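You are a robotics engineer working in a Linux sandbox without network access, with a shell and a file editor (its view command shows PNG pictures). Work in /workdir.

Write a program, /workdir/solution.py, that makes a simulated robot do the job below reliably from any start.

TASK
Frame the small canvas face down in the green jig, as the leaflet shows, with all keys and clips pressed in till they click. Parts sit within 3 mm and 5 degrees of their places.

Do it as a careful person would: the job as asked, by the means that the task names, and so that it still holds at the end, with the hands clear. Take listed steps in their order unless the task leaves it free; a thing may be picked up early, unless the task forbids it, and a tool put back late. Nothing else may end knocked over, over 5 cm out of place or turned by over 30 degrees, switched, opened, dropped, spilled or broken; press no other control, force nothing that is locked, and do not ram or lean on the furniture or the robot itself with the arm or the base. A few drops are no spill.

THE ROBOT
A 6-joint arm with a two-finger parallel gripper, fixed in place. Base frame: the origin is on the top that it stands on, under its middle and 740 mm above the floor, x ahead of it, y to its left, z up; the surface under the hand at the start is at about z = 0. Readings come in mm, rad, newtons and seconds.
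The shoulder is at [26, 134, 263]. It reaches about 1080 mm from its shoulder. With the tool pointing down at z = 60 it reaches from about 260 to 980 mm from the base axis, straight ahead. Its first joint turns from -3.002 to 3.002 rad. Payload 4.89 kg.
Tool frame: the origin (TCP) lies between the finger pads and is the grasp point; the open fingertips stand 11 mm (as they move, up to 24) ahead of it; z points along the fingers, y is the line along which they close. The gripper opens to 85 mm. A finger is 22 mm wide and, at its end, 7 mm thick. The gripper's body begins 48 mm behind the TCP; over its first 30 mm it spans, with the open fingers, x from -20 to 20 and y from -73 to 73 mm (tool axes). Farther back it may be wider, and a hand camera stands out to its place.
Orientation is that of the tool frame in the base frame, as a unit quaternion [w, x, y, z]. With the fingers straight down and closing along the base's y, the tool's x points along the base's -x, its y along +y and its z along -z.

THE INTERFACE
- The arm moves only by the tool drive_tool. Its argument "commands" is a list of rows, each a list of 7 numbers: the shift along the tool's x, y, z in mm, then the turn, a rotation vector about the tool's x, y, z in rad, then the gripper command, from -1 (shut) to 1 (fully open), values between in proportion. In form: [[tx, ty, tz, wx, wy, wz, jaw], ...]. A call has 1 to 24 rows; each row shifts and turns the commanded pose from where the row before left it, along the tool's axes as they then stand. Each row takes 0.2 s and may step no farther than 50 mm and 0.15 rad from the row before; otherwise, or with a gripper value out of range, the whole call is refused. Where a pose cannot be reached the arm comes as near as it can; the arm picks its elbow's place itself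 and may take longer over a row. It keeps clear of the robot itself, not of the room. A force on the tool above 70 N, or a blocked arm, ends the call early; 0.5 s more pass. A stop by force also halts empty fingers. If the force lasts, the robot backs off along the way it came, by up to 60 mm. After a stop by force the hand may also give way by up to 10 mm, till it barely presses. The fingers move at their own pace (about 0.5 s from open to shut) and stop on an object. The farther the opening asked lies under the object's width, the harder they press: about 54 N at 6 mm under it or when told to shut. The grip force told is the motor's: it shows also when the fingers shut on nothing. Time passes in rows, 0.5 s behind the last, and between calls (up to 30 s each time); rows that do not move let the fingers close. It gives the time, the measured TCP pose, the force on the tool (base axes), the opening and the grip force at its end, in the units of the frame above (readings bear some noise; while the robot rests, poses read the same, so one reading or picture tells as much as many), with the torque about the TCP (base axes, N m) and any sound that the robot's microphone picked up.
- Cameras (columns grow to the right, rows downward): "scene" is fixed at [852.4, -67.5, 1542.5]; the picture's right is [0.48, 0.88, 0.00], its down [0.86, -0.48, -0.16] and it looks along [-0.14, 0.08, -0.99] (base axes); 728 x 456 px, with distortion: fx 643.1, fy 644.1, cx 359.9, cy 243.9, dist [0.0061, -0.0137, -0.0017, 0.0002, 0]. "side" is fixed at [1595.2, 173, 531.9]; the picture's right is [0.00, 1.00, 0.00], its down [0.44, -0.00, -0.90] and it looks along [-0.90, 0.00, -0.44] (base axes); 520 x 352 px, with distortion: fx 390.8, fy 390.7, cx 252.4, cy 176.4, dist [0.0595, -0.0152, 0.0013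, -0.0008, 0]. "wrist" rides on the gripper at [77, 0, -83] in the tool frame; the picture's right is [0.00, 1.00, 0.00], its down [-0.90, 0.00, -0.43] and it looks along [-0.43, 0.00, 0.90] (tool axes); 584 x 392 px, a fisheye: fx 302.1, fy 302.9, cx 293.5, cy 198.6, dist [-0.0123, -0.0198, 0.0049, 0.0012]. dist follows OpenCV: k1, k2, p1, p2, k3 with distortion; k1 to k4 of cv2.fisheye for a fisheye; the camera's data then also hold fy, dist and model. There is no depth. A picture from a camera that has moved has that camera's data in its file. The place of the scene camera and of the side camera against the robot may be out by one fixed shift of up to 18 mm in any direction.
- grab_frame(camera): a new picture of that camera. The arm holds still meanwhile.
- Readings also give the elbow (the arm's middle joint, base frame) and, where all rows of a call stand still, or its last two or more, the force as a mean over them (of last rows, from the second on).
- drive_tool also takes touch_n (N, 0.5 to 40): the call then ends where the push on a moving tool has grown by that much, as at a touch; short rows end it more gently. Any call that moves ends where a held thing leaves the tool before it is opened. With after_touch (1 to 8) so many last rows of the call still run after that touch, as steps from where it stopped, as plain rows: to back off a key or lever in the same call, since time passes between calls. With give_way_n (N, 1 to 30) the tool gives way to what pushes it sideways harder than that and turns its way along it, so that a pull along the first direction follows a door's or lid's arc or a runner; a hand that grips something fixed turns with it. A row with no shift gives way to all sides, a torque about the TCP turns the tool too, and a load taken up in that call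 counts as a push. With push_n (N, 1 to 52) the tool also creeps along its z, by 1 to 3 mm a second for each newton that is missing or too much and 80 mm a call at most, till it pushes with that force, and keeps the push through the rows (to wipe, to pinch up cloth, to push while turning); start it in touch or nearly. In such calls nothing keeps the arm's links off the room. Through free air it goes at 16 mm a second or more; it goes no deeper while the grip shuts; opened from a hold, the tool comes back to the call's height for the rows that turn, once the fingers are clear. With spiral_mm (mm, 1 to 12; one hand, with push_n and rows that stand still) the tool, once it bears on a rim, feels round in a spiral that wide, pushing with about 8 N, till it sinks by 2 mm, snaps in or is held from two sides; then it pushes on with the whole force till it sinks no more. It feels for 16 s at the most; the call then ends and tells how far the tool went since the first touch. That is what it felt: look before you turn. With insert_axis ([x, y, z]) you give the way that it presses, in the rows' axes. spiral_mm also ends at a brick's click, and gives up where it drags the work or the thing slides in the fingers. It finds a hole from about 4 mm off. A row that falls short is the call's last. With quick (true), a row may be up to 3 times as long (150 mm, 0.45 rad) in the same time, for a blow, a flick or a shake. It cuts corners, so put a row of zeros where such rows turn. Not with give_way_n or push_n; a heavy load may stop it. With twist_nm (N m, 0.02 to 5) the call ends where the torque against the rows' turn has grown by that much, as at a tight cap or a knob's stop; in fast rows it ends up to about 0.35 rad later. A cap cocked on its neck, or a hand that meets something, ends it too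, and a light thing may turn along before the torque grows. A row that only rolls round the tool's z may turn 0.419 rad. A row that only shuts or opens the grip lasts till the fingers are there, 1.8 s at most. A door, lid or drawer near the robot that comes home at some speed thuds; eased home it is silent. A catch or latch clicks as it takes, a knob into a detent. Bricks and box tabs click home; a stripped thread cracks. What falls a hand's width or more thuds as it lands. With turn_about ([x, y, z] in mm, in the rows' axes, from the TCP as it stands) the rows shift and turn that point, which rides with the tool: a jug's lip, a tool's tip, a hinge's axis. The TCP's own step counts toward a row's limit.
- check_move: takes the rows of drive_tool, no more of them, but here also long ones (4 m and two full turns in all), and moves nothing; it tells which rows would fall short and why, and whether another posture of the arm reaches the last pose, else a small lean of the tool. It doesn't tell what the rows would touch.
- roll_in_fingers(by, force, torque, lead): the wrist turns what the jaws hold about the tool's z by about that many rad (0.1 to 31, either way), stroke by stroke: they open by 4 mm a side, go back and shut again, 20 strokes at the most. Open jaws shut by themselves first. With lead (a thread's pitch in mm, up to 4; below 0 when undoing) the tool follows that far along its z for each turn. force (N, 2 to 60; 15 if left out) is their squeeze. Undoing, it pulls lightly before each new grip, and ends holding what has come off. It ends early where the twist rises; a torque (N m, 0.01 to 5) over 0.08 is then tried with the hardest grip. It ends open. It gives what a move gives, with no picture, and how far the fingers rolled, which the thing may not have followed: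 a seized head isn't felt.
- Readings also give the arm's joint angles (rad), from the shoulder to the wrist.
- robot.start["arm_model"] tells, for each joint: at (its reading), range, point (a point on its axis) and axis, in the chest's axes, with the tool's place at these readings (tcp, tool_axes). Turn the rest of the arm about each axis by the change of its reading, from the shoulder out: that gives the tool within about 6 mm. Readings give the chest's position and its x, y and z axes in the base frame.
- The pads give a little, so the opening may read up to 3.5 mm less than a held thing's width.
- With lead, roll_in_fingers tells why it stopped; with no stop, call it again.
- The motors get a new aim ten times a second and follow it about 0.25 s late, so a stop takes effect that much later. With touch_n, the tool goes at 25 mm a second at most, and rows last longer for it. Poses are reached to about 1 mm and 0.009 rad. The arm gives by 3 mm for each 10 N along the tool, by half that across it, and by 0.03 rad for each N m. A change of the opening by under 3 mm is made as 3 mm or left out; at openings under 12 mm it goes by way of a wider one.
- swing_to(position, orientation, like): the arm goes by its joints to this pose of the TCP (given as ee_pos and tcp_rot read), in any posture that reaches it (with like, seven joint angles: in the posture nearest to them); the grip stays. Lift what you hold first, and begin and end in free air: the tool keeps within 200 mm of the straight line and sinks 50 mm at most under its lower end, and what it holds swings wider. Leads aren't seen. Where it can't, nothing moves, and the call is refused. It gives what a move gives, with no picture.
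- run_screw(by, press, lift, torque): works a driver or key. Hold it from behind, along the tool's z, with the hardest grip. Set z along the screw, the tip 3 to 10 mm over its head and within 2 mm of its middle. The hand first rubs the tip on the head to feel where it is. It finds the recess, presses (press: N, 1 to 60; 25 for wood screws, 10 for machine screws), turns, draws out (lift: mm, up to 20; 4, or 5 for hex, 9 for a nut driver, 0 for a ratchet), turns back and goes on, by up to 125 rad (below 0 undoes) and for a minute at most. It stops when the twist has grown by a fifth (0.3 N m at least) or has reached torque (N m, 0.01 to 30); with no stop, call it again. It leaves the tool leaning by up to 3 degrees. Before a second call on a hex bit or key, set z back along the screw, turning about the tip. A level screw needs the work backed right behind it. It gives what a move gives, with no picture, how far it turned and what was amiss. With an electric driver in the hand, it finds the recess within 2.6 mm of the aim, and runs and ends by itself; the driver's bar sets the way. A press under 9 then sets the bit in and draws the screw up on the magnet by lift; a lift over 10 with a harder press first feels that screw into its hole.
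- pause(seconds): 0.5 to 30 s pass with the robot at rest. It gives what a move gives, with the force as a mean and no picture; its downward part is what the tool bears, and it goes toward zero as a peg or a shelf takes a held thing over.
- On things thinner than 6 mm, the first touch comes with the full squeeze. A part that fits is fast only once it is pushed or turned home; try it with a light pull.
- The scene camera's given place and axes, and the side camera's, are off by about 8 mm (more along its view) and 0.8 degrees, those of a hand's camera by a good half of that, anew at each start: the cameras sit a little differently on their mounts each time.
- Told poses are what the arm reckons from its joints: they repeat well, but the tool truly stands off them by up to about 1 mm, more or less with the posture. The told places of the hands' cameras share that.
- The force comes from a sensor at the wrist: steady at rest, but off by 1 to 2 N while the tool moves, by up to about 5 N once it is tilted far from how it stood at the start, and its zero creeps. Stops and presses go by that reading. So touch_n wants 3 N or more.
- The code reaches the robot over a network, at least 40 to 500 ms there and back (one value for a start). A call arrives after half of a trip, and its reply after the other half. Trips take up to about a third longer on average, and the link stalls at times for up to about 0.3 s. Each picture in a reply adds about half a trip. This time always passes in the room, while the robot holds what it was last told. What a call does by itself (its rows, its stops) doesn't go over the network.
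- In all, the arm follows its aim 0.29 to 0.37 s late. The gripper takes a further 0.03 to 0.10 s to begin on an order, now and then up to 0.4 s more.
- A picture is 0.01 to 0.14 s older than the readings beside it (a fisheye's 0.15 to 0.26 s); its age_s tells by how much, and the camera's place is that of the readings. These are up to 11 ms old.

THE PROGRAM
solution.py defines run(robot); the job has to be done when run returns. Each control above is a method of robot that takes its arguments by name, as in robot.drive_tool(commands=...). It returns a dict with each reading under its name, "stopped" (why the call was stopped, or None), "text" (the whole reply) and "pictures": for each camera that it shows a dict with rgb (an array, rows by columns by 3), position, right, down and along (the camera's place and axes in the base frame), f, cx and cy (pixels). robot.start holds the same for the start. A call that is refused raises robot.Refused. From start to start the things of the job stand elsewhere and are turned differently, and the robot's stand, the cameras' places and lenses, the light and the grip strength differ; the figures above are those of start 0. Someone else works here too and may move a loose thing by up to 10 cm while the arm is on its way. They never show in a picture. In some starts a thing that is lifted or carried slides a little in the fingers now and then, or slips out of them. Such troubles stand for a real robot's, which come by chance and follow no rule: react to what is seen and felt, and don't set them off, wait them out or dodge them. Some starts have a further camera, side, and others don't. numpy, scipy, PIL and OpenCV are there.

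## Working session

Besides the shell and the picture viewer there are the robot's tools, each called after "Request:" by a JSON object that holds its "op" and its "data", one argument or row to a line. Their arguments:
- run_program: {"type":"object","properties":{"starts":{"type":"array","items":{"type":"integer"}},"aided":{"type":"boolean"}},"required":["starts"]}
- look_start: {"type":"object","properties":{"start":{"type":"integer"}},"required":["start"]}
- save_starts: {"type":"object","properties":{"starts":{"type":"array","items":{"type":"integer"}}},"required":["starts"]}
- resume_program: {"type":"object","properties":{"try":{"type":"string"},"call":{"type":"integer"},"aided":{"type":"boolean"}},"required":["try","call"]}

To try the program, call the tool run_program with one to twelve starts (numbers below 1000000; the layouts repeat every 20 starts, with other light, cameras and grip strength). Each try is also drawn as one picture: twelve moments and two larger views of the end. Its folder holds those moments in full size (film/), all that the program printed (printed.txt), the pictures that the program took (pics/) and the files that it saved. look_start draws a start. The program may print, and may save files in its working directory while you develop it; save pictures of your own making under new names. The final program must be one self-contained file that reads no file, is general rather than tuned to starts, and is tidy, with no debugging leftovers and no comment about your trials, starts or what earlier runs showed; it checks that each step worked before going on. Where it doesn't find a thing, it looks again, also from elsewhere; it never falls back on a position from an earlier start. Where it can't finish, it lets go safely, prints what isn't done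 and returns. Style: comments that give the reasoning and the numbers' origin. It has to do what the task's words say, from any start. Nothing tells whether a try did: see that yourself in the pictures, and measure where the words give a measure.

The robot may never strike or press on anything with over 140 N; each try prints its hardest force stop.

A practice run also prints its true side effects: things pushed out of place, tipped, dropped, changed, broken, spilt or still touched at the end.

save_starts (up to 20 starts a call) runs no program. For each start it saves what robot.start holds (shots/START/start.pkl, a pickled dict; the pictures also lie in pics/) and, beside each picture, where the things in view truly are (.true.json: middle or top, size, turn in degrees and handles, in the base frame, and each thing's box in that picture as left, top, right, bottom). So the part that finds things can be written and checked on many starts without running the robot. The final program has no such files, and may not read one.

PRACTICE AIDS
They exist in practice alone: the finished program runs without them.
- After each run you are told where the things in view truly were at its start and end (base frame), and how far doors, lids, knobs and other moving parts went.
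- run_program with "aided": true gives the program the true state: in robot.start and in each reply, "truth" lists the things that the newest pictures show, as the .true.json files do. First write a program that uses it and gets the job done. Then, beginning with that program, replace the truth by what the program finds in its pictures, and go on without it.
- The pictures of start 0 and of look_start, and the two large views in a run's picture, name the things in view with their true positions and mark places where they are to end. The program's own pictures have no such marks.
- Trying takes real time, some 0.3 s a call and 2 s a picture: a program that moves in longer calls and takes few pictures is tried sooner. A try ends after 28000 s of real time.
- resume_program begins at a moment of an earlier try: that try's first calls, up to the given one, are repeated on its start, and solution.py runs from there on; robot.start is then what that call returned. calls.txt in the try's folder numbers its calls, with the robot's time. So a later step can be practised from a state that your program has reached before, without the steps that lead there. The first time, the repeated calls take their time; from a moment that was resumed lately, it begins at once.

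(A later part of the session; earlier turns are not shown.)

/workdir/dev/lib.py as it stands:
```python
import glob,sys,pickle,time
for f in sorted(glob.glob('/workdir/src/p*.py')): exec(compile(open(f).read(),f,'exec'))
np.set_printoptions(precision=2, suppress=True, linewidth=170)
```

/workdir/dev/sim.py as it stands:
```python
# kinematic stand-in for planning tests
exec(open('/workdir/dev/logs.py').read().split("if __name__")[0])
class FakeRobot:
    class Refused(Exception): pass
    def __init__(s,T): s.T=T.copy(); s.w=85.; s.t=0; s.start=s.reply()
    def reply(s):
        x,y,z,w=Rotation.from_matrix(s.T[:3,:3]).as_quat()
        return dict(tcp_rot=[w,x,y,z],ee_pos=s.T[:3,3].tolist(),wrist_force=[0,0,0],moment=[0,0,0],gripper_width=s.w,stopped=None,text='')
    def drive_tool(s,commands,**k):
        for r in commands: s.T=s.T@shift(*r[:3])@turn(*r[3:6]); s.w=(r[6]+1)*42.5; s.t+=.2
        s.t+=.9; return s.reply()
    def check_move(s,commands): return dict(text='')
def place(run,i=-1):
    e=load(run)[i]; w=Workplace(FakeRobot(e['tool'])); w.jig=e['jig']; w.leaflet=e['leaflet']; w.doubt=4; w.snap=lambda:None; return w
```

```bash
cd /workdir; cat src/p9*.py; cat /tmp/sub.py
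```

```text
# ----------------------------------------------------------------------------------------
# The job, in the leaflet's order: long mouldings, short ones, keys, canvas, clips
# ----------------------------------------------------------------------------------------

TRIES = 10  # for each part
FORCES = (8, 14, 20, 27, 35, 43, 50)  # N; push fits take up to 45


class Seat:
    """Where a part belongs, in the axes of the jig or of the frame."""

    def __init__(self, kind, pose):
        self.kind, self.pose = kind, pose
        self.part, self.done, self.tries = None, False, 0

    def vacate(self):
        self.part.placed = False
        self.part.failures += 0.5
        self.part, self.done = None, False


def all_seats():
    x, y = (FRAME_LENGTH - MOULDING_WIDTH) / 2, (FRAME_WIDTH - MOULDING_WIDTH) / 2  # the middle lines
    sides = [turn(z=rad(angle)) @ shift(y=-off) for angle, off in ((180, y), (0, y), (90, x), (-90, x))]
    seats = [Seat(kind, raised(side, PLATE_TOP)) for kind, side in zip((LONG, LONG, SHORT, SHORT), sides)]
    seats += [Seat(KEYS, level((x * i, y * j, FRAME_TOP - KEY_HEIGHT / 2), -i * j * rad(45)))
              for i, j in ((1, 1), (-1, -1), (1, -1), (-1, 1))]
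    seats += [Seat(PICTURE, shift(z=PLATE_TOP + LIP_HEIGHT))]
    return seats + [Seat(CLIPS, side @ level((0, HOLE_OFFSET, FRAME_TOP), rad(90))) for side in sides]


class Framer(Handler):
    def __init__(self, robot):
        super().__init__(robot)
        self.seats = all_seats()
        self.frame = None  # once laid, it has 0.8 mm of play each way in the jig

    def place_of(self, seat):
        return (self.jig if seat.kind in (LONG, SHORT) else self.frame) @ seat.pose

    # ---- getting a part into the hand

    def goals(self, seat):
        """Where a part may be let go. Keys and canvas fit either way round, and a clip can be
        turned once it is in its hole. A key is held by its upper half, so it goes half in."""
        turns = {KEYS: (0, 180), PICTURE: (0, 180), CLIPS: sorted(range(-165, 181, 15), key=abs)}
        place = raised(self.place_of(seat), {KEYS: KEY_HEIGHT / 2 + 1, CLIPS: 1.5}.get(seat.kind, 0))
        return [place @ turn(z=rad(angle)) for angle in turns.get(seat.kind, [0])]

    def plan_fitting(self, part, seat, boxes):
        grasps = self.reachable(part, grasps_of(part, *FITTING_FACES[part.kind]), boxes)
        return self.plan(part, grasps, self.goals(seat), boxes)

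    def plan_two_goes(self, part, seat, boxes):
        """A plan to lay the part where it can then be taken as the seat needs it."""
        for near in (part.point, *apply(self.jig, [(270, 40, 0), (270, -130, 0), (-260, -60, 0)])):
            plan = self.plan_aside(part, boxes, near)
            if plan and self.plan_fitting(Thing(part.kind, plan.goal, 1.0, None), seat, boxes):
                return plan
        return None

    def frame_in_reach(self, boxes):
        """Whether an upright hand has room over each corner and side of the frame."""
        return all(self.room([hand_pose(apply(self.jig, (x, y, 95)), yaw) for yaw in np.radians(range(0, 360, 45))],
                             46, boxes, 5).max() > 5 for x, y in lattice([-138, 0, 138], [-108, 108]))

    def make_way(self, part, seat):
        """Moves whatever keeps the hand from a part: a neighbour, else the leaflet."""
        def possible(boxes):
            return bool(self.plan_fitting(part, seat, boxes) or self.plan_two_goes(part, seat, boxes))

        around = [Box(pose, (-60, -60, -60), (60, 60, 60), 60) for pose in (part.pose, self.place_of(seat))]
        near = sorted((thing for thing in self.in_the_way(around) if thing is not part and thing.failures < 2),
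                      key=lambda thing: min(box.gap(thing.points()).min() for box in part.boxes()))
        for thing in near:
            if possible(self.boxes(part, thing)) and self.plan_aside(thing, self.boxes(thing), thing.point, around):
                return self.set_aside(thing, around)
        if possible(self.boxes(part, leaflet=False)):
            return self.shift_leaflet(self.leaflet_places(), lambda b: self.frame_in_reach(b) and possible(b), part)
        if near and possible(self.boxes(part, *near, leaflet=False)):
            return self.set_aside(near[0], around)
        part.failures += 1
        raise Failed(f"a {part.kind.name} cannot be taken where it lies")

    def fetch(self, seat):
        """Takes a part with a hold that suits the seat, and returns the pose it is to get."""
        def promise(part):
            plan = self.plan_fitting(part, seat, self.boxes(part))
            return min(part.match, 0.8) - 0.1 * part.failures + (0.03 * (1 + plan.worth) if plan else 0)

        for _ in range(5):
            self.search(seat.kind)
            room = [Box(self.place_of(seat), low, high, 5) for low, high in seat.kind.boxes]
            strays = sorted(self.in_the_way(room), key=lambda thing: thing.kind is seat.kind)
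            if strays and strays[0].kind is not seat.kind:
                self.set_aside(strays[0])
                continue
            part = strays[0] if strays else max(self.loose(seat.kind), key=promise)
            self.inspect(part)
            plan = self.plan_fitting(part, seat, self.boxes(part))
            if plan:
                self.take(part, plan.grasp)
                return plan.goal
            plan = self.plan_two_goes(part, seat, self.boxes(part))
            if plan:
                self.take(part, plan.grasp)
                self.set_down(plan.goal)
            else:
                self.make_way(part, seat)
        raise Failed(f"no {seat.kind.name} could be taken as it is needed")

    # ---- putting parts in; each is true if the part is down in its place

    def height_over(self, goal):
        return self.held_pose[2, 3] - goal[2, 3]

    def lay_moulding(self, goal):
        """The blocks leave 0.8 mm at each end, so the moulding is led along what is there."""
        def at(along, inward, up, tilt=0.0):
            return goal @ shift(along, inward, up) @ turn(y=rad(tilt))

        if any(seat.part and seat.kind is not self.held.kind for seat in self.seats[:4]):
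            # Down to just over the blocks outside its place, in against the mitres, then down.
            self.bring(at(0, -3, 31))
            self.poise(at(0, -3, 28))
            if self.guide(at(0, -3, 13), 3, touch_n=4) and self.height_over(goal) > 16:
                return False
            self.guide(at(0, 0.8, 13), 1)
            self.guide(at(0, 0.8, 0), 2, touch_n=12)
            if self.height_over(goal) > 3:
                return False
            self.guide(at(0, 0, 0), 2)
        else:
            # One end dips in and bears on its block; then the other end clears the block there.
            self.bring(at(-5, 2, 35, 3.5))
            self.poise(at(-5, 2, 30, 3.5))
            if self.guide(at(-5, 2, 13, 3.5), 3, touch_n=4) and self.height_over(goal) > 16:
                return False
            self.guide(at(1, 2, 13, 3.5), 1)
            self.guide(at(1.8, 2, 1), 2)
            if self.height_over(goal) > 3.5:
                return False
            self.guide(at(0, -1.2, 0.5), 1)
            self.guide(at(0, -0.5, 0), 1)
        return True

    def sink(self, goal, start, end, enough, force):
        """Lowers the held part from `start` to `end` mm over its goal. If it bears on a rim
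        while more than `enough` too high, it feels round for the opening."""
        self.poise(raised(goal, start))
        self.guide(raised(goal, end), 1.5, touch_n=4)
        if self.height_over(goal) > enough:
            self.arm.push(force, spiral=3)
        return self.height_over(goal) <= enough

    def set_key(self, goal):
        """With the key 25 mm over the slot the camera sees both, so that its own error drops out."""
        view = self.bring(raised(goal, KEY_HEIGHT / 2 + 24))
        slot, share, _ = fit_outline(SLOT, raised(goal, -1), [view], (1, 1, 0, 0, 0, 0.01), (2.5, 2, 1.5))
        return self.sink(raised(slot, 1) if share > 0.5 else goal, KEY_HEIGHT / 2 + 3, 0.5, 4, 10)

    def lay_canvas(self, goal):
        self.bring(raised(goal, CANVAS_HEIGHT + 10))
        return self.sink(goal, CANVAS_HEIGHT + 4, -1, 4, 8)

    def stand_clip(self, goal):
        self.bring(raised(goal, PIN_LENGTH + 12))
        return self.sink(goal, PIN_LENGTH + 2.5, 0.5, 4, 6)

    # ---- finishing and checking

    def check_frame(self, seat=None):
        """Looks whether each moulding that was laid lies in its place, and where the frame is."""
        self.arm.grip(85)
        view = self.look(apply(self.jig, (0, 0, FRAME_TOP)), 310)
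        keyed = any(seat.part for seat in self.seats if seat.kind is KEYS)
        amiss = []
        for seat in [seat for seat in self.seats[:4] if seat.part and not keyed]:
            place = self.place_of(seat)
            pose, share, _ = fit_outline(seat.kind.look, place, [view], (2, 2, 0, 0, 0, 0.01), (4, 3, 2, 1.5))
            seat.part.pose = pose
            if share < 0.45 or distance(pose, place) > 2.5 or norm(turn_between(pose, place)) > rad(1):
                amiss.append(seat.kind.name)
                seat.vacate()
        self.update(view)
        if amiss:
            raise Failed(f"a {amiss[0]} does not lie in its place")
        if all(seat.part for seat in self.seats[:4]):
            self.frame, _, _ = fit_outline(FRAME, self.jig, [view], (0.8, 0.8, 0, 0, 0, 0.004), (3, 2, 1.5))

    def press(self, top):
        """Presses on a point with the shut fingertips, harder step by step, till a click is
        heard. Returns whether it was, and how far above the point the fingertips ended."""
        arm = self.arm
        arm.grip(0)
        tools = np.array([hand_pose(top + finger_reach(0) * UP, yaw) for yaw in np.radians(range(0, 360, 15))])
        room = self.room(raised(tools, 3), 0, self.boxes())
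        tool = tools[np.argmin([norm(turn_between(arm.aim, tool)) + 9 * (gap <= 0) for tool, gap in zip(tools, room)])]
        self.travel(raised(tool, 18))
        arm.settle(raised(tool, 18), 0.5)
        before = arm.clicks
        arm.nudge(-18 * UP, 2.5, touch_n=4)
        for force in FORCES:
            # What stands high is cocked or beside its place, and only gets a light push.
            if arm.clicks > before or force > 15 and arm.pose[2, 3] > tool[2, 3] + 4:
                break
            arm.push(force)
        height = arm.pose[2, 3] - tool[2, 3]
        arm.nudge((20 + GIVE * max(arm.force[2], 0)) * UP, 8)
        return arm.clicks > before, height

    def press_key(self, seat):
        top = apply(self.place_of(seat), KEY_HEIGHT / 2 * UP)
        clicked, height = self.press(top)
        if clicked and height < 2:
            return
        self.arm.grip(85)
        view = self.look(top, 160)
        _, share, _ = fit_outline(KEY_FACE, self.place_of(seat), [view], (1, 1, 0, 0, 0, 0.02), (2.5, 2, 1.5))
        if share < 0.5 or height > 4:
            seat.vacate()
            self.update(view, [KEYS])
        raise Failed("a key did not click")

    def check_canvas(self, seat):
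        self.arm.grip(85)
        place = self.place_of(seat)
        view = self.look(place[:3, 3], 300)
        pose, share, _ = fit_outline(CANVAS, place, [view], (2, 2, 3, 0.03, 0.03, 0.01), (4, 3, 2, 1.5))
        if share < 0.6 or distance(pose, place) > 3 or norm(turn_between(pose, place)) > rad(1.5):
            seat.vacate()
            self.update(view)
            raise Failed("the canvas does not lie in the frame")

    def turn_clip(self, seat, heading):
        """Takes the standing clip by its knob, the fingertips above its tab, and turns it."""
        part, place, arm = seat.part, raised(self.place_of(seat), 1), self.arm
        part.pose = level(place[:3, 3], heading)
        grasps = [Grasp(hand_pose((3 + finger_reach(KNOB_WIDTH)) * UP, yaw), 26, KNOB_WIDTH, 1.0)
                  for yaw in np.radians(range(0, 360, 30))]
        plan = self.plan(part, self.reachable(part, grasps, self.boxes(part)), [place], self.boxes(part))
        if not plan:
            raise Failed("there is no room to turn a clip")
        arm.grip(plan.grasp.opening)
        self.travel(raised(part.pose @ plan.grasp.tool, self.hover_height(part, plan.grasp)))
        self.close_on(part, plan.grasp)
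        try:
            arm.follow(glide(arm.aim, place @ inv(part.pose) @ arm.aim, finger_points(KNOB_WIDTH), 5, 0.12))
        finally:
            self.let_go()

    def press_clip(self, seat):
        """The tab is turned over the canvas first, for a clip that has clicked is fast."""
        place = self.place_of(seat)
        for _ in range(4):
            view = self.look(place[:3, 3], 150)
            heading, clearness = tab_heading(view, place[:3, 3])
            if clearness < 1.3:
                seat.vacate()
                self.update(view, [CLIPS])
                raise Failed("a clip does not stand in its hole")
            if norm(turn_between(level(UP, heading), place)) < rad(2.5):
                break
            self.turn_clip(seat, heading)
        else:
            raise Failed("a clip's tab does not point inward")
        seat.part.pose = place
        clicked, _ = self.press(place[:3, 3] + KNOB_TOP * UP)
        if not clicked:
            raise Failed("a clip did not click")

    def fill(self, seat):
        put_in, finish = {LONG: (self.lay_moulding, self.check_frame), SHORT: (self.lay_moulding, self.check_frame),
                          KEYS: (self.set_key, self.press_key), PICTURE: (self.lay_canvas, self.check_canvas),
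                          CLIPS: (self.stand_clip, self.press_clip)}[seat.kind]
        if not seat.part:
            if seat.kind is PICTURE:
                self.check_frame()  # the keys have drawn the frame together
            goal = self.fetch(seat)
            for _ in range(3):
                if put_in(goal):
                    break
                self.arm.nudge(15 * UP, 5)
            else:
                raise Failed(f"a {seat.kind.name} did not go into its place")
            seat.part, self.held.placed = self.held, True
            self.let_go()
            seat.part.pose = goal if seat.kind is CLIPS else self.place_of(seat)
        finish(seat)
        seat.done = True

    # ---- the whole job

    def set_up(self):
        self.calibrate(self.get_bearings())
        self.leaflet_home = self.leaflet
        self.survey(RIGHT_SIDE)

    def free_shoulder(self):
        """The leaflet may stand so near the robot that the arm cannot swing to the mouldings."""
        hands = np.array([hand_pose(apply(self.jig, (x, y, 100)), 0) for x, y in ((-500, -80), (-400, 120))])
        needed = np.nanmin(posture(hands)[0][:, 0])
        if self.swing_range(self.boxes())[0] > needed:
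            self.shift_leaflet(self.leaflet_places(), lambda b: self.swing_range(b)[0] < needed and self.frame_in_reach(b))

    def put_leaflet_back(self):
        if distance(self.leaflet, self.leaflet_home) > 15:
            self.shift_leaflet(self.leaflet_home[None], lambda boxes: True)

    def persist(self, step, tries):
        """Repeats a step till it works, with the hand made free between the tries."""
        trouble = None
        for _ in range(tries):
            try:
                if trouble:
                    self.recover(trouble)
                return step()
            except Failed as failure:
                trouble = str(failure)
                print("trying again:", trouble)
        raise Failed(trouble)

    def next_part(self):
        seat = next(seat for seat in self.seats if not seat.done)
        seat.tries += 1
        if seat.tries <= TRIES:
            self.fill(seat)

    def assemble(self):
        self.persist(self.set_up, 3)
        self.persist(self.free_shoulder, 4)
        self.survey(LEFT_SIDE)
        while not all(seat.done for seat in self.seats):
            self.persist(self.next_part, TRIES)
            if any(seat.tries > TRIES for seat in self.seats):
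                raise Failed("a part keeps coming out of its place")

    def withdraw(self):
        """Leaves the hand empty, open and well above the work."""
        arm = self.arm
        if self.held:
            try:
                self.recover("")
            except Failed:
                if self.held:  # straight down onto whatever is there, so that it does not fall
                    arm.nudge(-self.held_pose[2, 3] * UP, 3, touch_n=4)
                    self.let_go()
        self.back_off()
        if self.leaflet_home is not None:
            try:
                self.persist(self.put_leaflet_back, 4)
            except Failed:
                print("not done: the leaflet is not back in its place")
            arm.grip(85)
            self.look(self.jig[:3, 3], 360)


def run(robot):
    framer = Framer(robot)
    try:
        framer.assemble()
    except Failed as trouble:
        print("giving up:", trouble)
    try:
        framer.withdraw()
    except Failed as trouble:
        print("the hand stays where it is:", trouble)
    missing = [seat.kind.name for seat in framer.seats if not seat.done]
    print("not done: " + ", ".join(missing) if missing else "the canvas is framed")
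def sub(path, old, new, count=1):
    import glob
    path=glob.glob(f'/workdir/src/{path}_*.py')[0] if len(path)<=3 else path
    s=open(path).read()
    assert old in s, (path, old)
    open(path,'w').write(s.replace(old,new) if count==0 else s.replace(old,new,count))
def between(path, a, b, new):
    import glob
    path=glob.glob(f'/workdir/src/{path}_*.py')[0] if len(path)<=3 else path
    s=open(path).read(); i=s.index(a); j=s.index(b,i+1) if b else len(s)
    open(path,'w').write(s[:i]+new+s[j:])
```

```bash
cd /workdir; cat dev/devlog.py; cat dev/logs.py; cat dev/plan.py; cat dev/ex9.py
```

```text
import pickle, time, inspect as _inspect, functools, builtins
np.set_printoptions(precision=2, suppress=True, linewidth=200)
_T = open('trace.txt', 'w'); _N = dict(pics=0, calls=0, t=0.0, depth=0)
def note(*a): builtins.print(f"{_N['calls']:4d} {_N['t']:6.0f} p{_N['pics']:<3d}" + ' ' * _N['depth'], *a, file=_T, flush=True)
def print(*a): note('PRINT', *a); builtins.print(f"[c{_N['calls']} p{_N['pics']}]", *a)
class _Robot:
    def __init__(s, r): s.r = r; s.start = r.start; s.Refused = r.Refused
    def __getattr__(s, name):
        def call(**k):
            o = getattr(s.r, name)(**k); _N['calls'] += 1; _N['t'] = o.get('time_s', _N['t'])
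            if name == 'drive_tool' and (o.get('stopped') or o.get('heard')):
                note('  >', o.get('heard') or '', (o.get('stopped') or '')[:75], np.array(o['ee_pos']), np.array(o['wrist_force']))
            if name == 'check_move' and 'short' in o['text']: note('  > check', o['text'][:150])
            return o
        return call
def snap(self):
    self.arm.rest(1)
    o = self.robot.grab_frame(camera="wrist"); pic = o["pictures"]["wrist"]
    view = View(pic, self.mount, self.gain); view.hide_hand(self.arm.pose, self.arm.width)
    view.truth = self.truth = o.get('truth'); view.index = _N['pics']; _N['pics'] += 1
    with open('log.pkl', 'ab') as f:
        pickle.dump(dict(pic=pic, tool=self.arm.pose, width=self.arm.width, mount=self.mount, balance=self.gain, truth=view.truth, jig=self.jig, leaflet=self.leaflet,
            by='<'.join(s.function for s in _inspect.stack(0)[1:9] if s.function != 'traced'), held=self.held and (self.held.kind.name, self.grasp), call=_N['calls'],
            frame=getattr(self, 'frame', None), home=self.leaflet_home, things=[(t.kind.name, t.pose, t.placed, t.match) for t in self.things]), f)
    return view
Workplace.snap = snap
def _d(self, x):
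    if isinstance(x, Thing): return f"<{x.kind.name} {apply(inv(self.jig), x.point).round()} m{x.match:.2f} f{x.failures}>"
    if isinstance(x, Seat): return f"<seat {x.kind.name} {x.pose[:2, 3].round()}>"
    if isinstance(x, Grasp): return f"<g o{x.opening} w{x.worth:.2f}>"
    if isinstance(x, np.ndarray) and x.shape == (4, 4): return f"{apply(inv(self.jig), x[:3, 3]).round(1)}/{math.degrees(yaw_of(inv(self.jig) @ x)):.1f}"
    if isinstance(x, (bool, float, np.bool_, str)): return str(x)[:6]
    if isinstance(x, tuple): return ' '.join(_d(self, y) for y in x)
    return ''
def trace(name):
    f = getattr(Framer, name)
    def traced(self, *a, **k):
        note(name, *[_d(self, x) for x in a]); _N['depth'] += 1
        try: r = f(self, *a, **k)
        finally: _N['depth'] -= 1
        if name in ('lay_moulding', 'sink', 'close_on', 'press'): note(' =', _d(self, r), _d(self, self.held_pose) if self.held else '', 'F', self.arm.force, 'M', self.arm.moment, 'w', self.arm.width)
        return r
    setattr(Framer, name, traced)
for _n in 'fill take close_on set_down set_aside make_way shift_leaflet slide_leaflet recover lay_moulding sink press turn_clip search_near drag'.split():
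    if hasattr(Framer, _n): trace(_n)
_fo, _fs, _th, _ch = fit_outline, fit_solid, tab_heading, Handler.check_hold
def _diff(a, b): d = inv(a) @ b; return np.r_[d[:3, 3], np.degrees(turn_between(np.eye(4), d))].round(1)
def fit_outline(o, pose, *a, **k):
    r = _fo(o, pose, *a, **k); by = _inspect.stack(0)[1].function
    if by not in ('find_large', 'find_jig'): note(' fit', by, f"{r[1]:.2f}", _diff(pose, r[0]))
    return r
def fit_solid(o, pose, *a, **k):
    r = _fs(o, pose, *a, **k); by = _inspect.stack(0)[1].function
    if by not in ('search_solid', '<listcomp>'): note(' fit', by, f"{r[1]:.2f}", _diff(pose, r[0]))
    return r
def tab_heading(view, hole):
    r = _th(view, hole); note(' tab', f"{math.degrees(r[0]):.1f} {r[1]:.2f}", [(t['centre'], t['yaw'] + 90, t['tilt']) for t in view.truth or [] if t['name'] == 'canvas clip' and norm(t['centre'] - hole) < 30]); return r
def check_hold(self, view):
    _ch(self, view); p = apply(self.held_pose, self.held.kind.middle)
    for t in view.truth or []:
        if norm(t['centre'] - p) < 20: note(' held: truth - est', (t['centre'] - p).round(1), 'yaw', t['yaw'], round(math.degrees(yaw_of(self.held_pose)), 1), 'tilt', t['tilt'])
Handler.check_hold = check_hold
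_run = run
def run(robot):
    t = time.time(); c = time.process_time(); _run(_Robot(robot)); print(f"robot {_N['t']:.0f} s, real {time.time() - t:.0f} s, cpu {time.process_time() - c:.0f} s")
exec(open('/workdir/dev/lib.py').read())
import os
def load(run):
    L=[]
    with open(f'/workdir/runs/{run}/log.pkl','rb') as f:
        while True:
            try: L.append(pickle.load(f))
            except EOFError: return L
def mkview(e,last=None):
    last=last or e
    v=View(e['pic'],last['mount'],np.ravel(last['balance'])[-2:][0]); v.hide_hand(e['tool'],e['width']); v.truth=e['truth']; v.e=e; return v
def bgr(v): return v.rgb.clip(0,255).astype(np.uint8)[...,::-1].copy()
def dots(im,v,P,c):
    for p in v.project(np.asarray(P)): cv2.circle(im,tuple(int(x) for x in p.round()),0,c,1)
def sheet(ims,cols,name='a',scale=1):
    ims=list(ims)
    while len(ims)%cols: ims.append(np.zeros_like(ims[0]))
    m=np.vstack([np.hstack(ims[k:k+cols]) for k in range(0,len(ims),cols)])
    cv2.imwrite(f'/workdir/view/{name}.jpg',cv2.resize(m,None,fx=scale,fy=scale,interpolation=cv2.INTER_AREA if scale<1 else cv2.INTER_CUBIC),[1,90])
def label(im,t): cv2.putText(im,str(t),(5,20),0,0.6,(0,255,255),2); return im
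if __name__=='__main__' and len(sys.argv)>1 and sys.argv[0].endswith('logs.py'):
    L=load(sys.argv[1]); idx=eval(sys.argv[2]) if len(sys.argv)>2 else range(len(L))
    sheet([label(bgr(mkview(L[i])),f"{i} {L[i]['by'][:40]}") for i in idx],int(sys.argv[3]) if len(sys.argv)>3 else 4,scale=float(sys.argv[4]) if len(sys.argv)>4 else .7)
# the whole job with made-up senses: tests planning and travel only
exec(open('dev/sim.py').read())
from multiprocessing import Pool
import traceback, io, contextlib
LAY=pickle.load(open('dev/layouts.pkl','rb')); KIND={k.name:k for k in COUNT}
class Dry(Framer):
    def set_up(s): s.leaflet_home=s.leaflet; s.survey(RIGHT_SIDE)
    def snap(s): return object()
    def update(s,view,kinds=None,focus=None):
        if focus: focus.view=view
    def check_hold(s,v): pass
    def take(s,part,grasp):
        s.arm.grip(grasp.opening); s.travel(raised(part.pose@grasp.tool,s.hover_height(part,grasp))); s.close_on(part,grasp)
        z=s.arm.pose[2,2]; print(f" [{part.kind.name[:2]} {grasp.worth:.2f} {math.degrees(math.acos(min(1,-z))):.0f}",end='')
    def close_on(s,part,grasp):
        s.robot.stop=grasp.width
        try: super().close_on(part,grasp)
        finally: s.robot.stop=0
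    def set_down(s,goal): print(' aside',apply(inv(s.jig),s.held.pose[:3,3])[:2].round(),apply(inv(s.jig),goal[:3,3])[:2].round(),end=''); super().set_down(goal)
    def set_key(s,goal): s.bring(raised(goal,32)); return s.sink(goal,11,.5,4,10)
    def check_frame(s,seat=None): s.arm.grip(85); s.look(apply(s.jig,(0,0,36)),310); s.frame=s.jig
    def check_canvas(s,seat): s.arm.grip(85); s.look(apply(s.jig,(0,0,36)),300)
    def press(s,top): super().press(top); return True,0
    def press_clip(s,seat):
        place=s.place_of(seat); s.look(place[:3,3],150); h=yaw_of(seat.part.pose)
        if norm(turn_between(level(UP,h),place))>.05: print(' turn',end=''); s.turn_clip(seat,h); s.look(place[:3,3],150)
        seat.part.pose=place; s.press(place[:3,3]+12*UP)
    def locate_leaflet(s):
        s.arm.grip(85); s.look(apply(s.leaflet@BOARD,(60,130,0)),330,slant=.7,toward=s.leaflet[:3,1])
    def slide_leaflet(s,stops):
        print(' LEAF',[(apply(inv(s.jig),p[:3,3])[:2].round().tolist(),round(math.degrees(yaw_of(inv(s.jig)@p)))) for p in [s.leaflet]+stops],end='')
        s.robot.leaf=True
        try: super().slide_leaflet(stops)
        finally: s.robot.leaf=False
class R2(FakeRobot):
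    stop=0; leaf=False; calls=0
    def drive_tool(s,commands,**k):
        for r in commands:
            if norm(r[:3])>50 or norm(r[3:6])>.15: raise s.Refused(str(r))
        super().drive_tool(commands); s.w=max(s.w,s.stop or 3*s.leaf); s.calls+=1
        h=getattr(s,'f',None)
        if h and h.held and s.w<h.release-.1: s.w=s.hw
        else: s.hw=s.w
        return s.reply()
def one(n):
    l=LAY[n]; r=R2(l['tool']); f=Dry(r); r.f=f; f.jig=l['jig']; f.leaflet=l['leaflet']; f.doubt=4
    f.things=[Thing(KIND[k],p,.95,None) for k,p in l['things']]
    out=io.StringIO(); t=time.time()
    with contextlib.redirect_stdout(out):
        try: f.assemble(); f.withdraw()
        except Failed as e:
            print('FAILED',e); pickle.dump(dict(things=[(t.kind.name,t.pose,t.placed) for t in f.things],leaflet=f.leaflet,aim=f.arm.aim),open(f'/tmp/fail{n}.pkl','wb'))
        except Exception: print(traceback.format_exc()[-900:])
    return f"== {n} cpu {time.time()-t:.0f} robot {r.t:.0f} calls {r.calls}:"+out.getvalue()
TRIES=2
if __name__=='__main__':
    cv2.setNumThreads(1)
    with Pool(2) as p:
        for x in p.imap(one,eval(sys.argv[1]) if len(sys.argv)>1 else list(LAY)): print(x[:1500],flush=True)
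import re
def run(robot):
    a=Arm(robot); out=[]
    f0=math.atan2(a.aim[1,3],a.aim[0,3]-60)
    P=lambda f,r,z:[60+r*math.cos(f),r*math.sin(f),z]
    for f in np.radians([-75,-60,-45,-30,-15,0,20,45,70,100]):
        s=''
        for z,dy in ((35,0),(35,90),(35,-90),(35,140),(80,0),(200,0),(300,0),(400,0)):
            W=[hand_pose(P(f0,550,380),f0)]+[hand_pose(P(g,550,380),g) for g in np.linspace(f0,f,4)[1:]]+[hand_pose(P(f,550,z),f+rad(dy)-.3),hand_pose(P(f,180,z),f+rad(dy)-.3)]
            t=robot.check_move(commands=a.rows(np.array(W)))['text']
            m=re.search(r'row (\d+): ([^;]*); short by ([\d.]+)',t)
            s+=' | %d %d: '%(z,dy)+('ok' if not m else '%s %s %d'%(m[1],m[2][-8:],180+float(m[3])))
            if m: out.append((f,z,dy,m[1],m[2],180+float(m[3])))
        print(round(math.degrees(f)),s)
    print({o[4] for o in out})
    pickle.dump(out,open('keep.pkl','wb'))
```

```bash
cd /workdir; ls runs/017_start10 runs/017_start19; cat runs/017_start10/printed.txt | tail -40; grep -c "" runs/017_start10/trace.txt; grep -v "> check" runs/017_start10/trace.txt | awk '$1>=0' | wc -l; grep -v "> check" runs/017_start10/trace.txt | head -20 | cut -c1-220
```

```text
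runs/017_start10:
calls.txt
film
film.png
log.pkl
pics
printed.txt
solution.py
trace.txt

runs/017_start19:
calls.txt
film
film.png
log.pkl
pics
printed.txt
solution.py
trace.txt
[c534 p37] trying again: a clip was not where it had been
[c1057 p81] trying again: stopped in row 6: the held thing left the tool; the commanded pose is now the measured one
[c1086 p84] trying again: stopped in row 11: the held thing left the tool; the commanded pose is now the measured one
[c1111 p87] trying again: stopped in row 8: the held thing left the tool; the commanded pose is now the measured one
[c1140 p90] trying again: the jaws did not close on a clip as they should
[c1781 p109] trying again: a clip was not where it had been
[c2063 p128] trying again: a clip was not where it had been
[c2088 p134] trying again: a clip was not where it had been
[c2371 p153] trying again: a clip was not where it had been
[c2396 p159] trying again: a clip was not where it had been
[c2679 p178] trying again: a clip was not where it had been
[c2679 p178] giving up: a clip was not where it had been
[c2683 p179] not done: clip
[c2683 p179] robot 1778 s, real 1859 s, cpu 283 s
1770
275
  36     51 p9    fit find_leaflet 0.61 [-0.4 -1.1 -4.1  0.4  0.7  0.2]
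  64     84 p16   fit calibrate 0.99 [ 0.2 -0.   0.5  0.   0.   0.1]
  64     84 p16   fit find_leaflet 0.99 [ 3.3  1.9  1.9  0.1  0.3 -0. ]
  64     84 p16   fit calibrate 0.99 [-0.   0.   0.5  0.   0.  -0. ]
  64     84 p16   fit find_leaflet 0.99 [4.  2.3 1.3 0.1 0.9 0.4]
 408    152 p23  fill <seat long moulding [  0. 108.]>
 412    159 p24   take <long moulding [-70. 204.  12.] m0.92 f0> <g o46 w1.22>
 417    167 p25     fit take 0.81 [-0.1 -0.3  0.   0.   0.  -0.1]
 417    167 p25    close_on <long moulding [-70. 203.  12.] m0.92 f0> <g o46 w1.22>
 425    177 p25     =  [-69.3 199.2   0. ]/6.0 F [-0.06  0.08  1.34] M [0.02 0.05 0.01] w 33.9
 425    177 p25   lay_moulding [ -0. 108.  12.]/180.0
 430    187 p26     fit check_hold 0.65 [ 0.4 -0.1  1.5  0.   1.1  0. ]
 430    187 p26     held: truth - est [-0.2  0.4 -1.2] yaw -135.0 -135.2 tilt 3
 440    201 p26    = True [ -0.  108.   13.4]/180.0 F [ 1.7 -2.8  2.5] M [-0.03  0.11 -0.02] w 33.9
 447    209 p27    fit check_frame 0.95 [-0.2 -0.4  0.   0.   0.   0. ]
 447    209 p27  fill <seat long moulding [   0. -108.]>
 451    215 p28   take <long moulding [-294.   63.   12.] m0.85 f0> <g o46 w0.81>
 456    224 p29     fit take 0.68 [-0.1 -0.2  0.   0.   0.  -0.1]
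 456    224 p29    close_on <long moulding [-294.   63.   12.] m0.85 f0> <g o46 w0.81>
 466    236 p29     =  [-297.    63.9    0. ]/-102.5 F [-0.32 -0.16  1.89] M [-0.07 -0.06 -0.01] w 33.9
```

```bash
cd /workdir; grep -v "> check" runs/017_start10/trace.txt | awk '$1>=530 && $1<1800' | cut -c1-190 | sed -n '1,400p' | awk '$1>=700 || $1<540'
```

```text
 530    324 p36    search_near 
 534    329 p37  PRINT trying again: a clip was not where it had been
 534    329 p37  recover a clip
 534    329 p37  fill <seat short moulding [-138.   -0.]>
 538    335 p38   take <short moulding [-393.   -7.   12.] m0.89 f0> <g o46 w0.94>
 705    572 p52     =  [388.7 111.5   8. ]/123.8 F [-0.52  0.09 -0.09] M [-0.04 -0.08  0.01] w 19.9
 709    578 p53    fit check_hold 0.77 [ 0.3 -0.9 -1.   2.4  0.  -0. ]
 709    578 p53    held: truth - est [-1.5  0.   1.6] yaw 45.0 89.9 tilt 0
 709    578 p53    fit set_key 0.83 [-0.2 -0.2  0.   0.   0.   0. ]
 709    578 p53   sink [-138.2  107.8   37. ]/45.0 11.0 0.5  
 715    585 p53      >  stopped in row 6: the force on the tool changed by as much as was asked; th [385.8 123.6  68.5] [-0.1  0.3  0.5]
 716    590 p53      >  stopped in row 3: it sank and bears again, or is held from two sides; the c [387.5 123.2  60.4] [-0.1  0.8  1.1]
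 716    590 p53    = True [-137.8  106.7   34.5]/44.9 F [-1.13  0.2   7.49] M [-0.11 -0.04 -0.01] w 19.9
 718    592 p53   press 
 728    604 p53      > snap  [387.9 123.9  60. ] [-0.1  0.7  4.1]
 729    605 p53    = True 0.0  F [-0.4  0.1 -0.5] M [-0.02 -0.05 -0.01] w 0.0
 729    605 p53  fill <seat canvas [0. 0.]>
 734    610 p54    fit check_frame 0.83 [-0.3 -0.5  0.   0.   0.  -0.1]
 738    617 p55   take <canvas [383. -51.   9.] m1.00 f0> <g o36 w1.22>
 743    624 p56     fit take 1.00 [0.1 0.2 0.  0.  0.  0. ]
 743    624 p56    close_on <canvas [384. -50.   9.] m1.00 f0> <g o36 w1.22>
 753    635 p56     =  [383.6 -50.5   0. ]/2.8 F [-0.22  0.38  1.  ] M [-0.11  0.3   0.03] w 22.1
 758    643 p57    fit check_hold 1.00 [ 0.1  0.3  0.8 -0.2 -0.1  0.2]
 758    643 p57    held: truth - est [ 0.  -0.5 -1. ] yaw -135.0 45.1 tilt 0
 758    643 p57   sink [-0.3 -0.5 18. ]/-0.1 22.0   
 764    653 p57      >  stopped in row 16: the force on the tool changed by as much as was asked; t [562.6 144.8  48.1] [-0.3  0.4 -1.1]
 764    653 p57    = True [-0.1 -0.6 18.8]/0.0 F [-0.3  0.4 -1.1] M [-0.07 -0.04  0.  ] w 22.1
 771    659 p58    fit check_canvas 1.00 [ 0.1 -0.7  0.1 -0.1 -0.1 -0.1]
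 771    659 p58  fill <seat clip [  0. 106.]>
 775    664 p59   take <clip [329.  88.   7.] m0.94 f0> <g o26 w0.77>
 780    672 p60     fit take 0.96 [ 0.3  0.  -0.3 -0.   0.5 -0. ]
 780    672 p60     fit take 0.94 [-0.1  0.   0.2 -0.  -0.6  0. ]
 780    672 p60    close_on <clip [330.  88.   7.] m0.94 f0> <g o26 w0.77>
 788    682 p60     =  [327.4  77.7   7. ]/72.5 F [-0.83  1.45  0.81] M [-0.17 -0.08 -0.05] w 14.0
 793    691 p61    fit check_hold 0.61 [-0.  -0.8  0.9  2.6 -0.   0. ]
 793    691 p61    held: truth - est [-0.3  0.2 -1.2] yaw -106.0 -15.0 tilt 0
 793    691 p61   sink [ -0.2 105.5  37.5]/-60.1 12.5 0.5  
 799    698 p61      >  stopped in row 5: the force on the tool changed by as much as was asked; th [482.5 202.6  66.3] [-1.3 -0.2  0.8]
 800    701 p61      >  stopped in row 3: it sank and bears again, or is held from two sides; the c [482.5 202.5  59. ] [-2.1  0.4  1.4]
 800    701 p61    = True [ -0.8 105.5  38.7]/-60.1 F [-1.79 -0.13  4.21] M [-0.01 -0.01 -0.22] w 14.0
 806    708 p62    tab 347.5 3.03 [([497.0, 218.0, 38.0], -13.0, 0)]
 806    708 p62   turn_clip <seat clip [  0. 106.]> 6.0650
 808    712 p62    close_on <clip [ 5. 97. 38.] m0.94 f0> <g o26 w1.27>
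 815    720 p62     =  [ -0.4 105.4  37. ]/-57.3 F [-0.26  0.87  0.47] M [-0.12 -0.03  0.  ] w 14.0
 822    727 p63    tab 313.0 3.17 [([494.0, 212.0, 38.0], -45.0, 0)]
 822    727 p63   press 
 831    738 p63      >  stopped in row 8: the force on the tool changed by as much as was asked; th [488.2 219.6  73. ] [-0.5  1.   1.7]
 836    744 p63      > snap  [488.3 219.9  71.7] [-6.2 -0.1 32.9]
 837    746 p63    = True -0.299  F [-0.3  0.2 -0.2] M [-0.04 -0.04  0.  ] w 0.0
 837    746 p63  fill <seat clip [   0. -106.]>
 841    750 p64   take <clip [257.  98.   7.] m0.94 f0> <g o26 w0.77>
 846    758 p65     fit take 0.95 [ 0.   0.   0.   0.   1.3 -0. ]
 846    758 p65     fit take 0.95 [-0.  0. -0.  0. -1.  0.]
 846    758 p65    close_on <clip [257.  98.   7.] m0.94 f0> <g o26 w0.77>
 854    768 p65     =  [262.5  89.1   7. ]/118.8 F [-0.52  1.15  1.45] M [-0.17 -0.1  -0.05] w 14.0
 858    774 p66    fit check_hold 0.00 [ 0.  -1.7  3.3 13.6  0.  -0. ]
 858    774 p66    held: truth - est [ 0.4  0.1 -0.4] yaw 15.0 105.2 tilt 0
 858    774 p66   sink [  -0.4 -106.5   37.5]/59.9 12.5 0.5  
 864    782 p66    = True [  -0.2 -106.5   37.4]/60.3 F [-0.8 -6.5 -2.4] M [ 0.1   0.54 -0.77] w 14.0
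 870    788 p67    tab 105.0 3.47 [([635.0, 80.0, 38.0], 105.0, 0)]
 870    788 p67   turn_clip <seat clip [   0. -106.]> 1.8325
 872    792 p67    close_on <clip [  5. -98.  38.] m0.94 f0> <g o26 w1.27>
 884    805 p67     =  [  -0.8 -106.2   37. ]/60.2 F [-0.54  0.68  0.64] M [-0.16 -0.06 -0.01] w 14.0
 891    812 p68    tab 136.5 3.31 [([630.0, 77.0, 38.0], 136.0, 0)]
 891    812 p68   press 
 902    826 p68      > snap  [637.1  69.9  71.5] [-10.8   1.   33.2]
 903    828 p68    = True -0.5  F [-0.4  0.  -0.5] M [-0.03 -0.05 -0.01] w 0.0
 903    828 p68  fill <seat clip [136.  -0.]>
 907    833 p69   take <clip [452. 249.   7.] m0.93 f0> <g o16 w0.86>
 912    841 p70     fit take 0.95 [-0.6  0.   0.5  0.   0.5 -0. ]
 912    841 p70     fit take 0.93 [ 0.3  0.  -0.3  0.  -0.4  0. ]
 912    841 p70    close_on <clip [452. 249.   7.] m0.93 f0> <g o16 w0.86>
 921    852 p70     =  [461.7 248.1   7. ]/169.3 F [-0.69  1.56  0.8 ] M [-0.25 -0.1  -0.06] w 1.7
 921    852 p70   set_down [370.  249.1   7. ]/169.3
 925    856 p71     fit check_hold 0.00 [ 0.  0.  0. -0.  0.  0.]
 925    856 p71     held: truth - est [-0.2 -0.8  0.5] yaw 103.0 -145.7 tilt 90
 937    870 p72   take <clip [359. 250.   7.] m0.95 f0> <g o26 w0.77>
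 943    880 p73     fit take 0.94 [-0.3  0.  -0.3  0.   1.2 -0. ]
 943    880 p73     fit take 0.94 [ 0.2  0.   0.2  0.  -1.4  0. ]
 943    880 p73    close_on <clip [359. 250.   7.] m0.95 f0> <g o26 w0.77>
 955    894 p73     =  [368.5 249.3   7. ]/170.2 F [-0.86  0.16  1.3 ] M [-0.08 -0.16 -0.02] w 14.0
 959    900 p74    fit check_hold 0.93 [ 0.4  1.9 -3.1 -0.4  0.   0. ]
 959    900 p74    held: truth - est [1.2 1.6 3.8] yaw 75.0 165.3 tilt 1
 959    900 p74   sink [135.7  -0.6  37.5]/119.9 12.5 0.5  
 962    904 p74      >  stopped in row 8: the force on the tool changed by as much as was asked; th [664.7 262.3  64.9] [-1.2 -5.1 -5. ]
 963    910 p74      >  stopped in row 3: it sank and bears again, or is held from two sides; the c [663.6 260.9  56.4] [-1.2 -5.8 -4.9]
 963    910 p74    = True [133.9  -0.8  33.7]/119.8 F [-0.97 -5.09 -2.05] M [-0.77  0.34  0.01] w 14.0
 969    917 p75    tab 164.0 3.05 [([649.0, 244.0, 38.0], 165.0, 0)]
 969    917 p75   turn_clip <seat clip [136.  -0.]> 2.8623
 972    924 p75    close_on <clip [131.   8.  38.] m0.95 f0> <g o26 w1.27>
 981    935 p75     =  [135.7  -0.8  37. ]/119.1 F [-0.69  0.72  0.57] M [-0.13 -0.12  0.01] w 14.0
 988    943 p76    tab 225.0 3.68 [([652.0, 234.0, 38.0], 225.0, 0)]
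 988    943 p76   press 
 997    953 p76      >  stopped in row 8: the force on the tool changed by as much as was asked; th [658.6 241.2  72.9] [-0.3  0.5  0.9]
1003    961 p76      > snap  [658.8 241.4  71.5] [-10.9  -1.1  41.4]
1004    962 p76    = True -0.5  F [-0.6  0.   0.1] M [ 0.   -0.07 -0.01] w 0.0
1004    962 p76  fill <seat clip [-136.   -0.]>
1008    967 p77   take <clip [537. 115.   7.] m0.92 f0> <g o16 w0.65>
1013    972 p78     fit take 0.87 [-0.2  0.   0.2 -0.  -0.   0. ]
1013    972 p78     fit take 0.90 [ 0.   0.  -0.1 -0.  -0.   0. ]
1013    972 p78    close_on <clip [537. 115.   7.] m0.92 f0> <g o16 w0.65>
1021    982 p78     =  [545.8 120.6   7. ]/-153.5 F [-1.46  1.2   1.72] M [-0.22 -0.16 -0.12] w 1.7
1021    982 p78   set_down [368.5 105.4   7. ]/-153.5
1025    986 p79     fit check_hold 0.89 [ 0.   4.7 -0.1 -0.  -0.  -2.9]
1025    986 p79     held: truth - est [-0.2 -0.8  3.9] yaw -10.0 -108.5 tilt 90
1037    999 p80   take <clip [360.  99.   7.] m0.92 f0> <g o26 w0.77>
1043   1012 p81     fit take 0.97 [ 0.1  0.   0.2  0.   0.5 -0. ]
1043   1012 p81     fit take 0.94 [ 0.   0.  -0.1  0.  -0.2  0. ]
1043   1012 p81    close_on <clip [360.  98.   7.] m0.92 f0> <g o26 w0.77>
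1055   1026 p81     =  [368.2 104.2   7. ]/-151.8 F [-0.82 -0.26  0.52] M [ 0.04 -0.09 -0.01] w 14.0
1057   1028 p81     >  stopped in row 6: the held thing left the tool; the commanded pose is now t [771.  441.4  83.6] [-0.8  0.   1.2]
1057   1028 p81  PRINT trying again: stopped in row 6: the held thing left the tool; the commanded pose is now the measured one
1057   1028 p81  recover stoppe
1058   1029 p81   search_near 
1063   1034 p82  fill <seat clip [-136.   -0.]>
1067   1039 p83   take <clip [392. 117.   7.] m0.95 f0> <g o26 w0.77>
1072   1047 p84     fit take 0.97 [-0.1  0.   0.1  0.   0.6 -0. ]
1072   1047 p84     fit take 0.96 [ 0.   0.  -0.1 -0.  -0.5  0. ]
1072   1047 p84    close_on <clip [392. 117.   7.] m0.95 f0> <g o26 w0.77>
1084   1060 p84     =  [394.2 106.8   7. ]/95.8 F [-0.71  1.29  0.94] M [-0.22 -0.07 -0.04] w 14.0
1086   1064 p84     >  stopped in row 11: the held thing left the tool; the commanded pose is now  [723.3 291.6  78. ] [-0.9  0.7  1.1]
1086   1064 p84  PRINT trying again: stopped in row 11: the held thing left the tool; the commanded pose is now the measured one
1086   1064 p84  recover stoppe
1087   1065 p84   search_near 
1092   1070 p85  fill <seat clip [-136.   -0.]>
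1096   1075 p86   take <clip [306.  51.   7.] m0.95 f0> <g o26 w0.77>
1102   1086 p87     fit take 0.96 [ 0.1  0.   0.   0.  -0.2 -0. ]
1102   1086 p87     fit take 0.96 [-0.   0.  -0.   0.   0.3  0. ]
1102   1086 p87    close_on <clip [306.  51.   7.] m0.95 f0> <g o26 w0.77>
1108   1093 p87     =  [306.9  40.5   7. ]/99.2 F [-0.23 -0.41 -0.13] M [0.06 0.02 0.01] w 14.0
1111   1101 p87     >  stopped in row 8: the held thing left the tool; the commanded pose is now t [590.5 170.7  84.4] [ 0.4 -1.6 -4.7]
1111   1101 p87  PRINT trying again: stopped in row 8: the held thing left the tool; the commanded pose is now the measured one
1111   1101 p87  recover stoppe
1112   1102 p87   search_near 
1117   1108 p88  fill <seat clip [-136.   -0.]>
1121   1113 p89   take <clip [ 55. -38.  44.] m0.71 f0> <g o26 w1.36>
1126   1119 p90     fit take 0.54 [ 1.2  1.9  0.5 -3.   0.   7.5]
1126   1119 p90     fit take 0.51 [-0.4 -2.  -0.1  0.3  0.  -0.8]
1126   1119 p90    close_on <clip [ 53. -37.  44.] m0.71 f0> <g o26 w1.36>
1140   1136 p90  PRINT trying again: the jaws did not close on a clip as they should
1140   1136 p90  recover the ja
1140   1136 p90  fill <seat clip [-136.   -0.]>
1777   1315 p108  search_near 
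1781   1319 p109 PRINT trying again: a clip was not where it had been
1781   1319 p109 recover a clip
1781   1319 p109 fill <seat clip [-136.   -0.]>
```

```bash
cd /workdir; export OMP_NUM_THREADS=1 OPENBLAS_NUM_THREADS=1; python3 dev/logs.py 017_start10 "[60,65,73,74,80,83,86,87,88,89,107,108]" 3 0.9; sed -n '1053,1060p;1082,1088p;1107,1113p' runs/017_start10/calls.txt | cut -c1-200
```

```text
1053 1023.7 s drive_tool
1054 1024.6 s drive_tool
1055 1025.8 s drive_tool
1056 1025.9 s check_move
1057 1027.7 s drive_tool
1058 1029.2 s drive_tool
1059 1030.8 s drive_tool
1060 1030.9 s check_move
1082 1058.4 s drive_tool
1083 1059.3 s drive_tool
1084 1060.5 s drive_tool
1085 1060.6 s check_move
1086 1063.6 s drive_tool
1087 1065.2 s drive_tool
1088 1066.9 s drive_tool
1107 1091.8 s drive_tool
1108 1093.2 s drive_tool
1109 1093.3 s check_move
1110 1098.9 s drive_tool
1111 1101.1 s drive_tool
1112 1102.5 s drive_tool
1113 1104.0 s drive_tool
```

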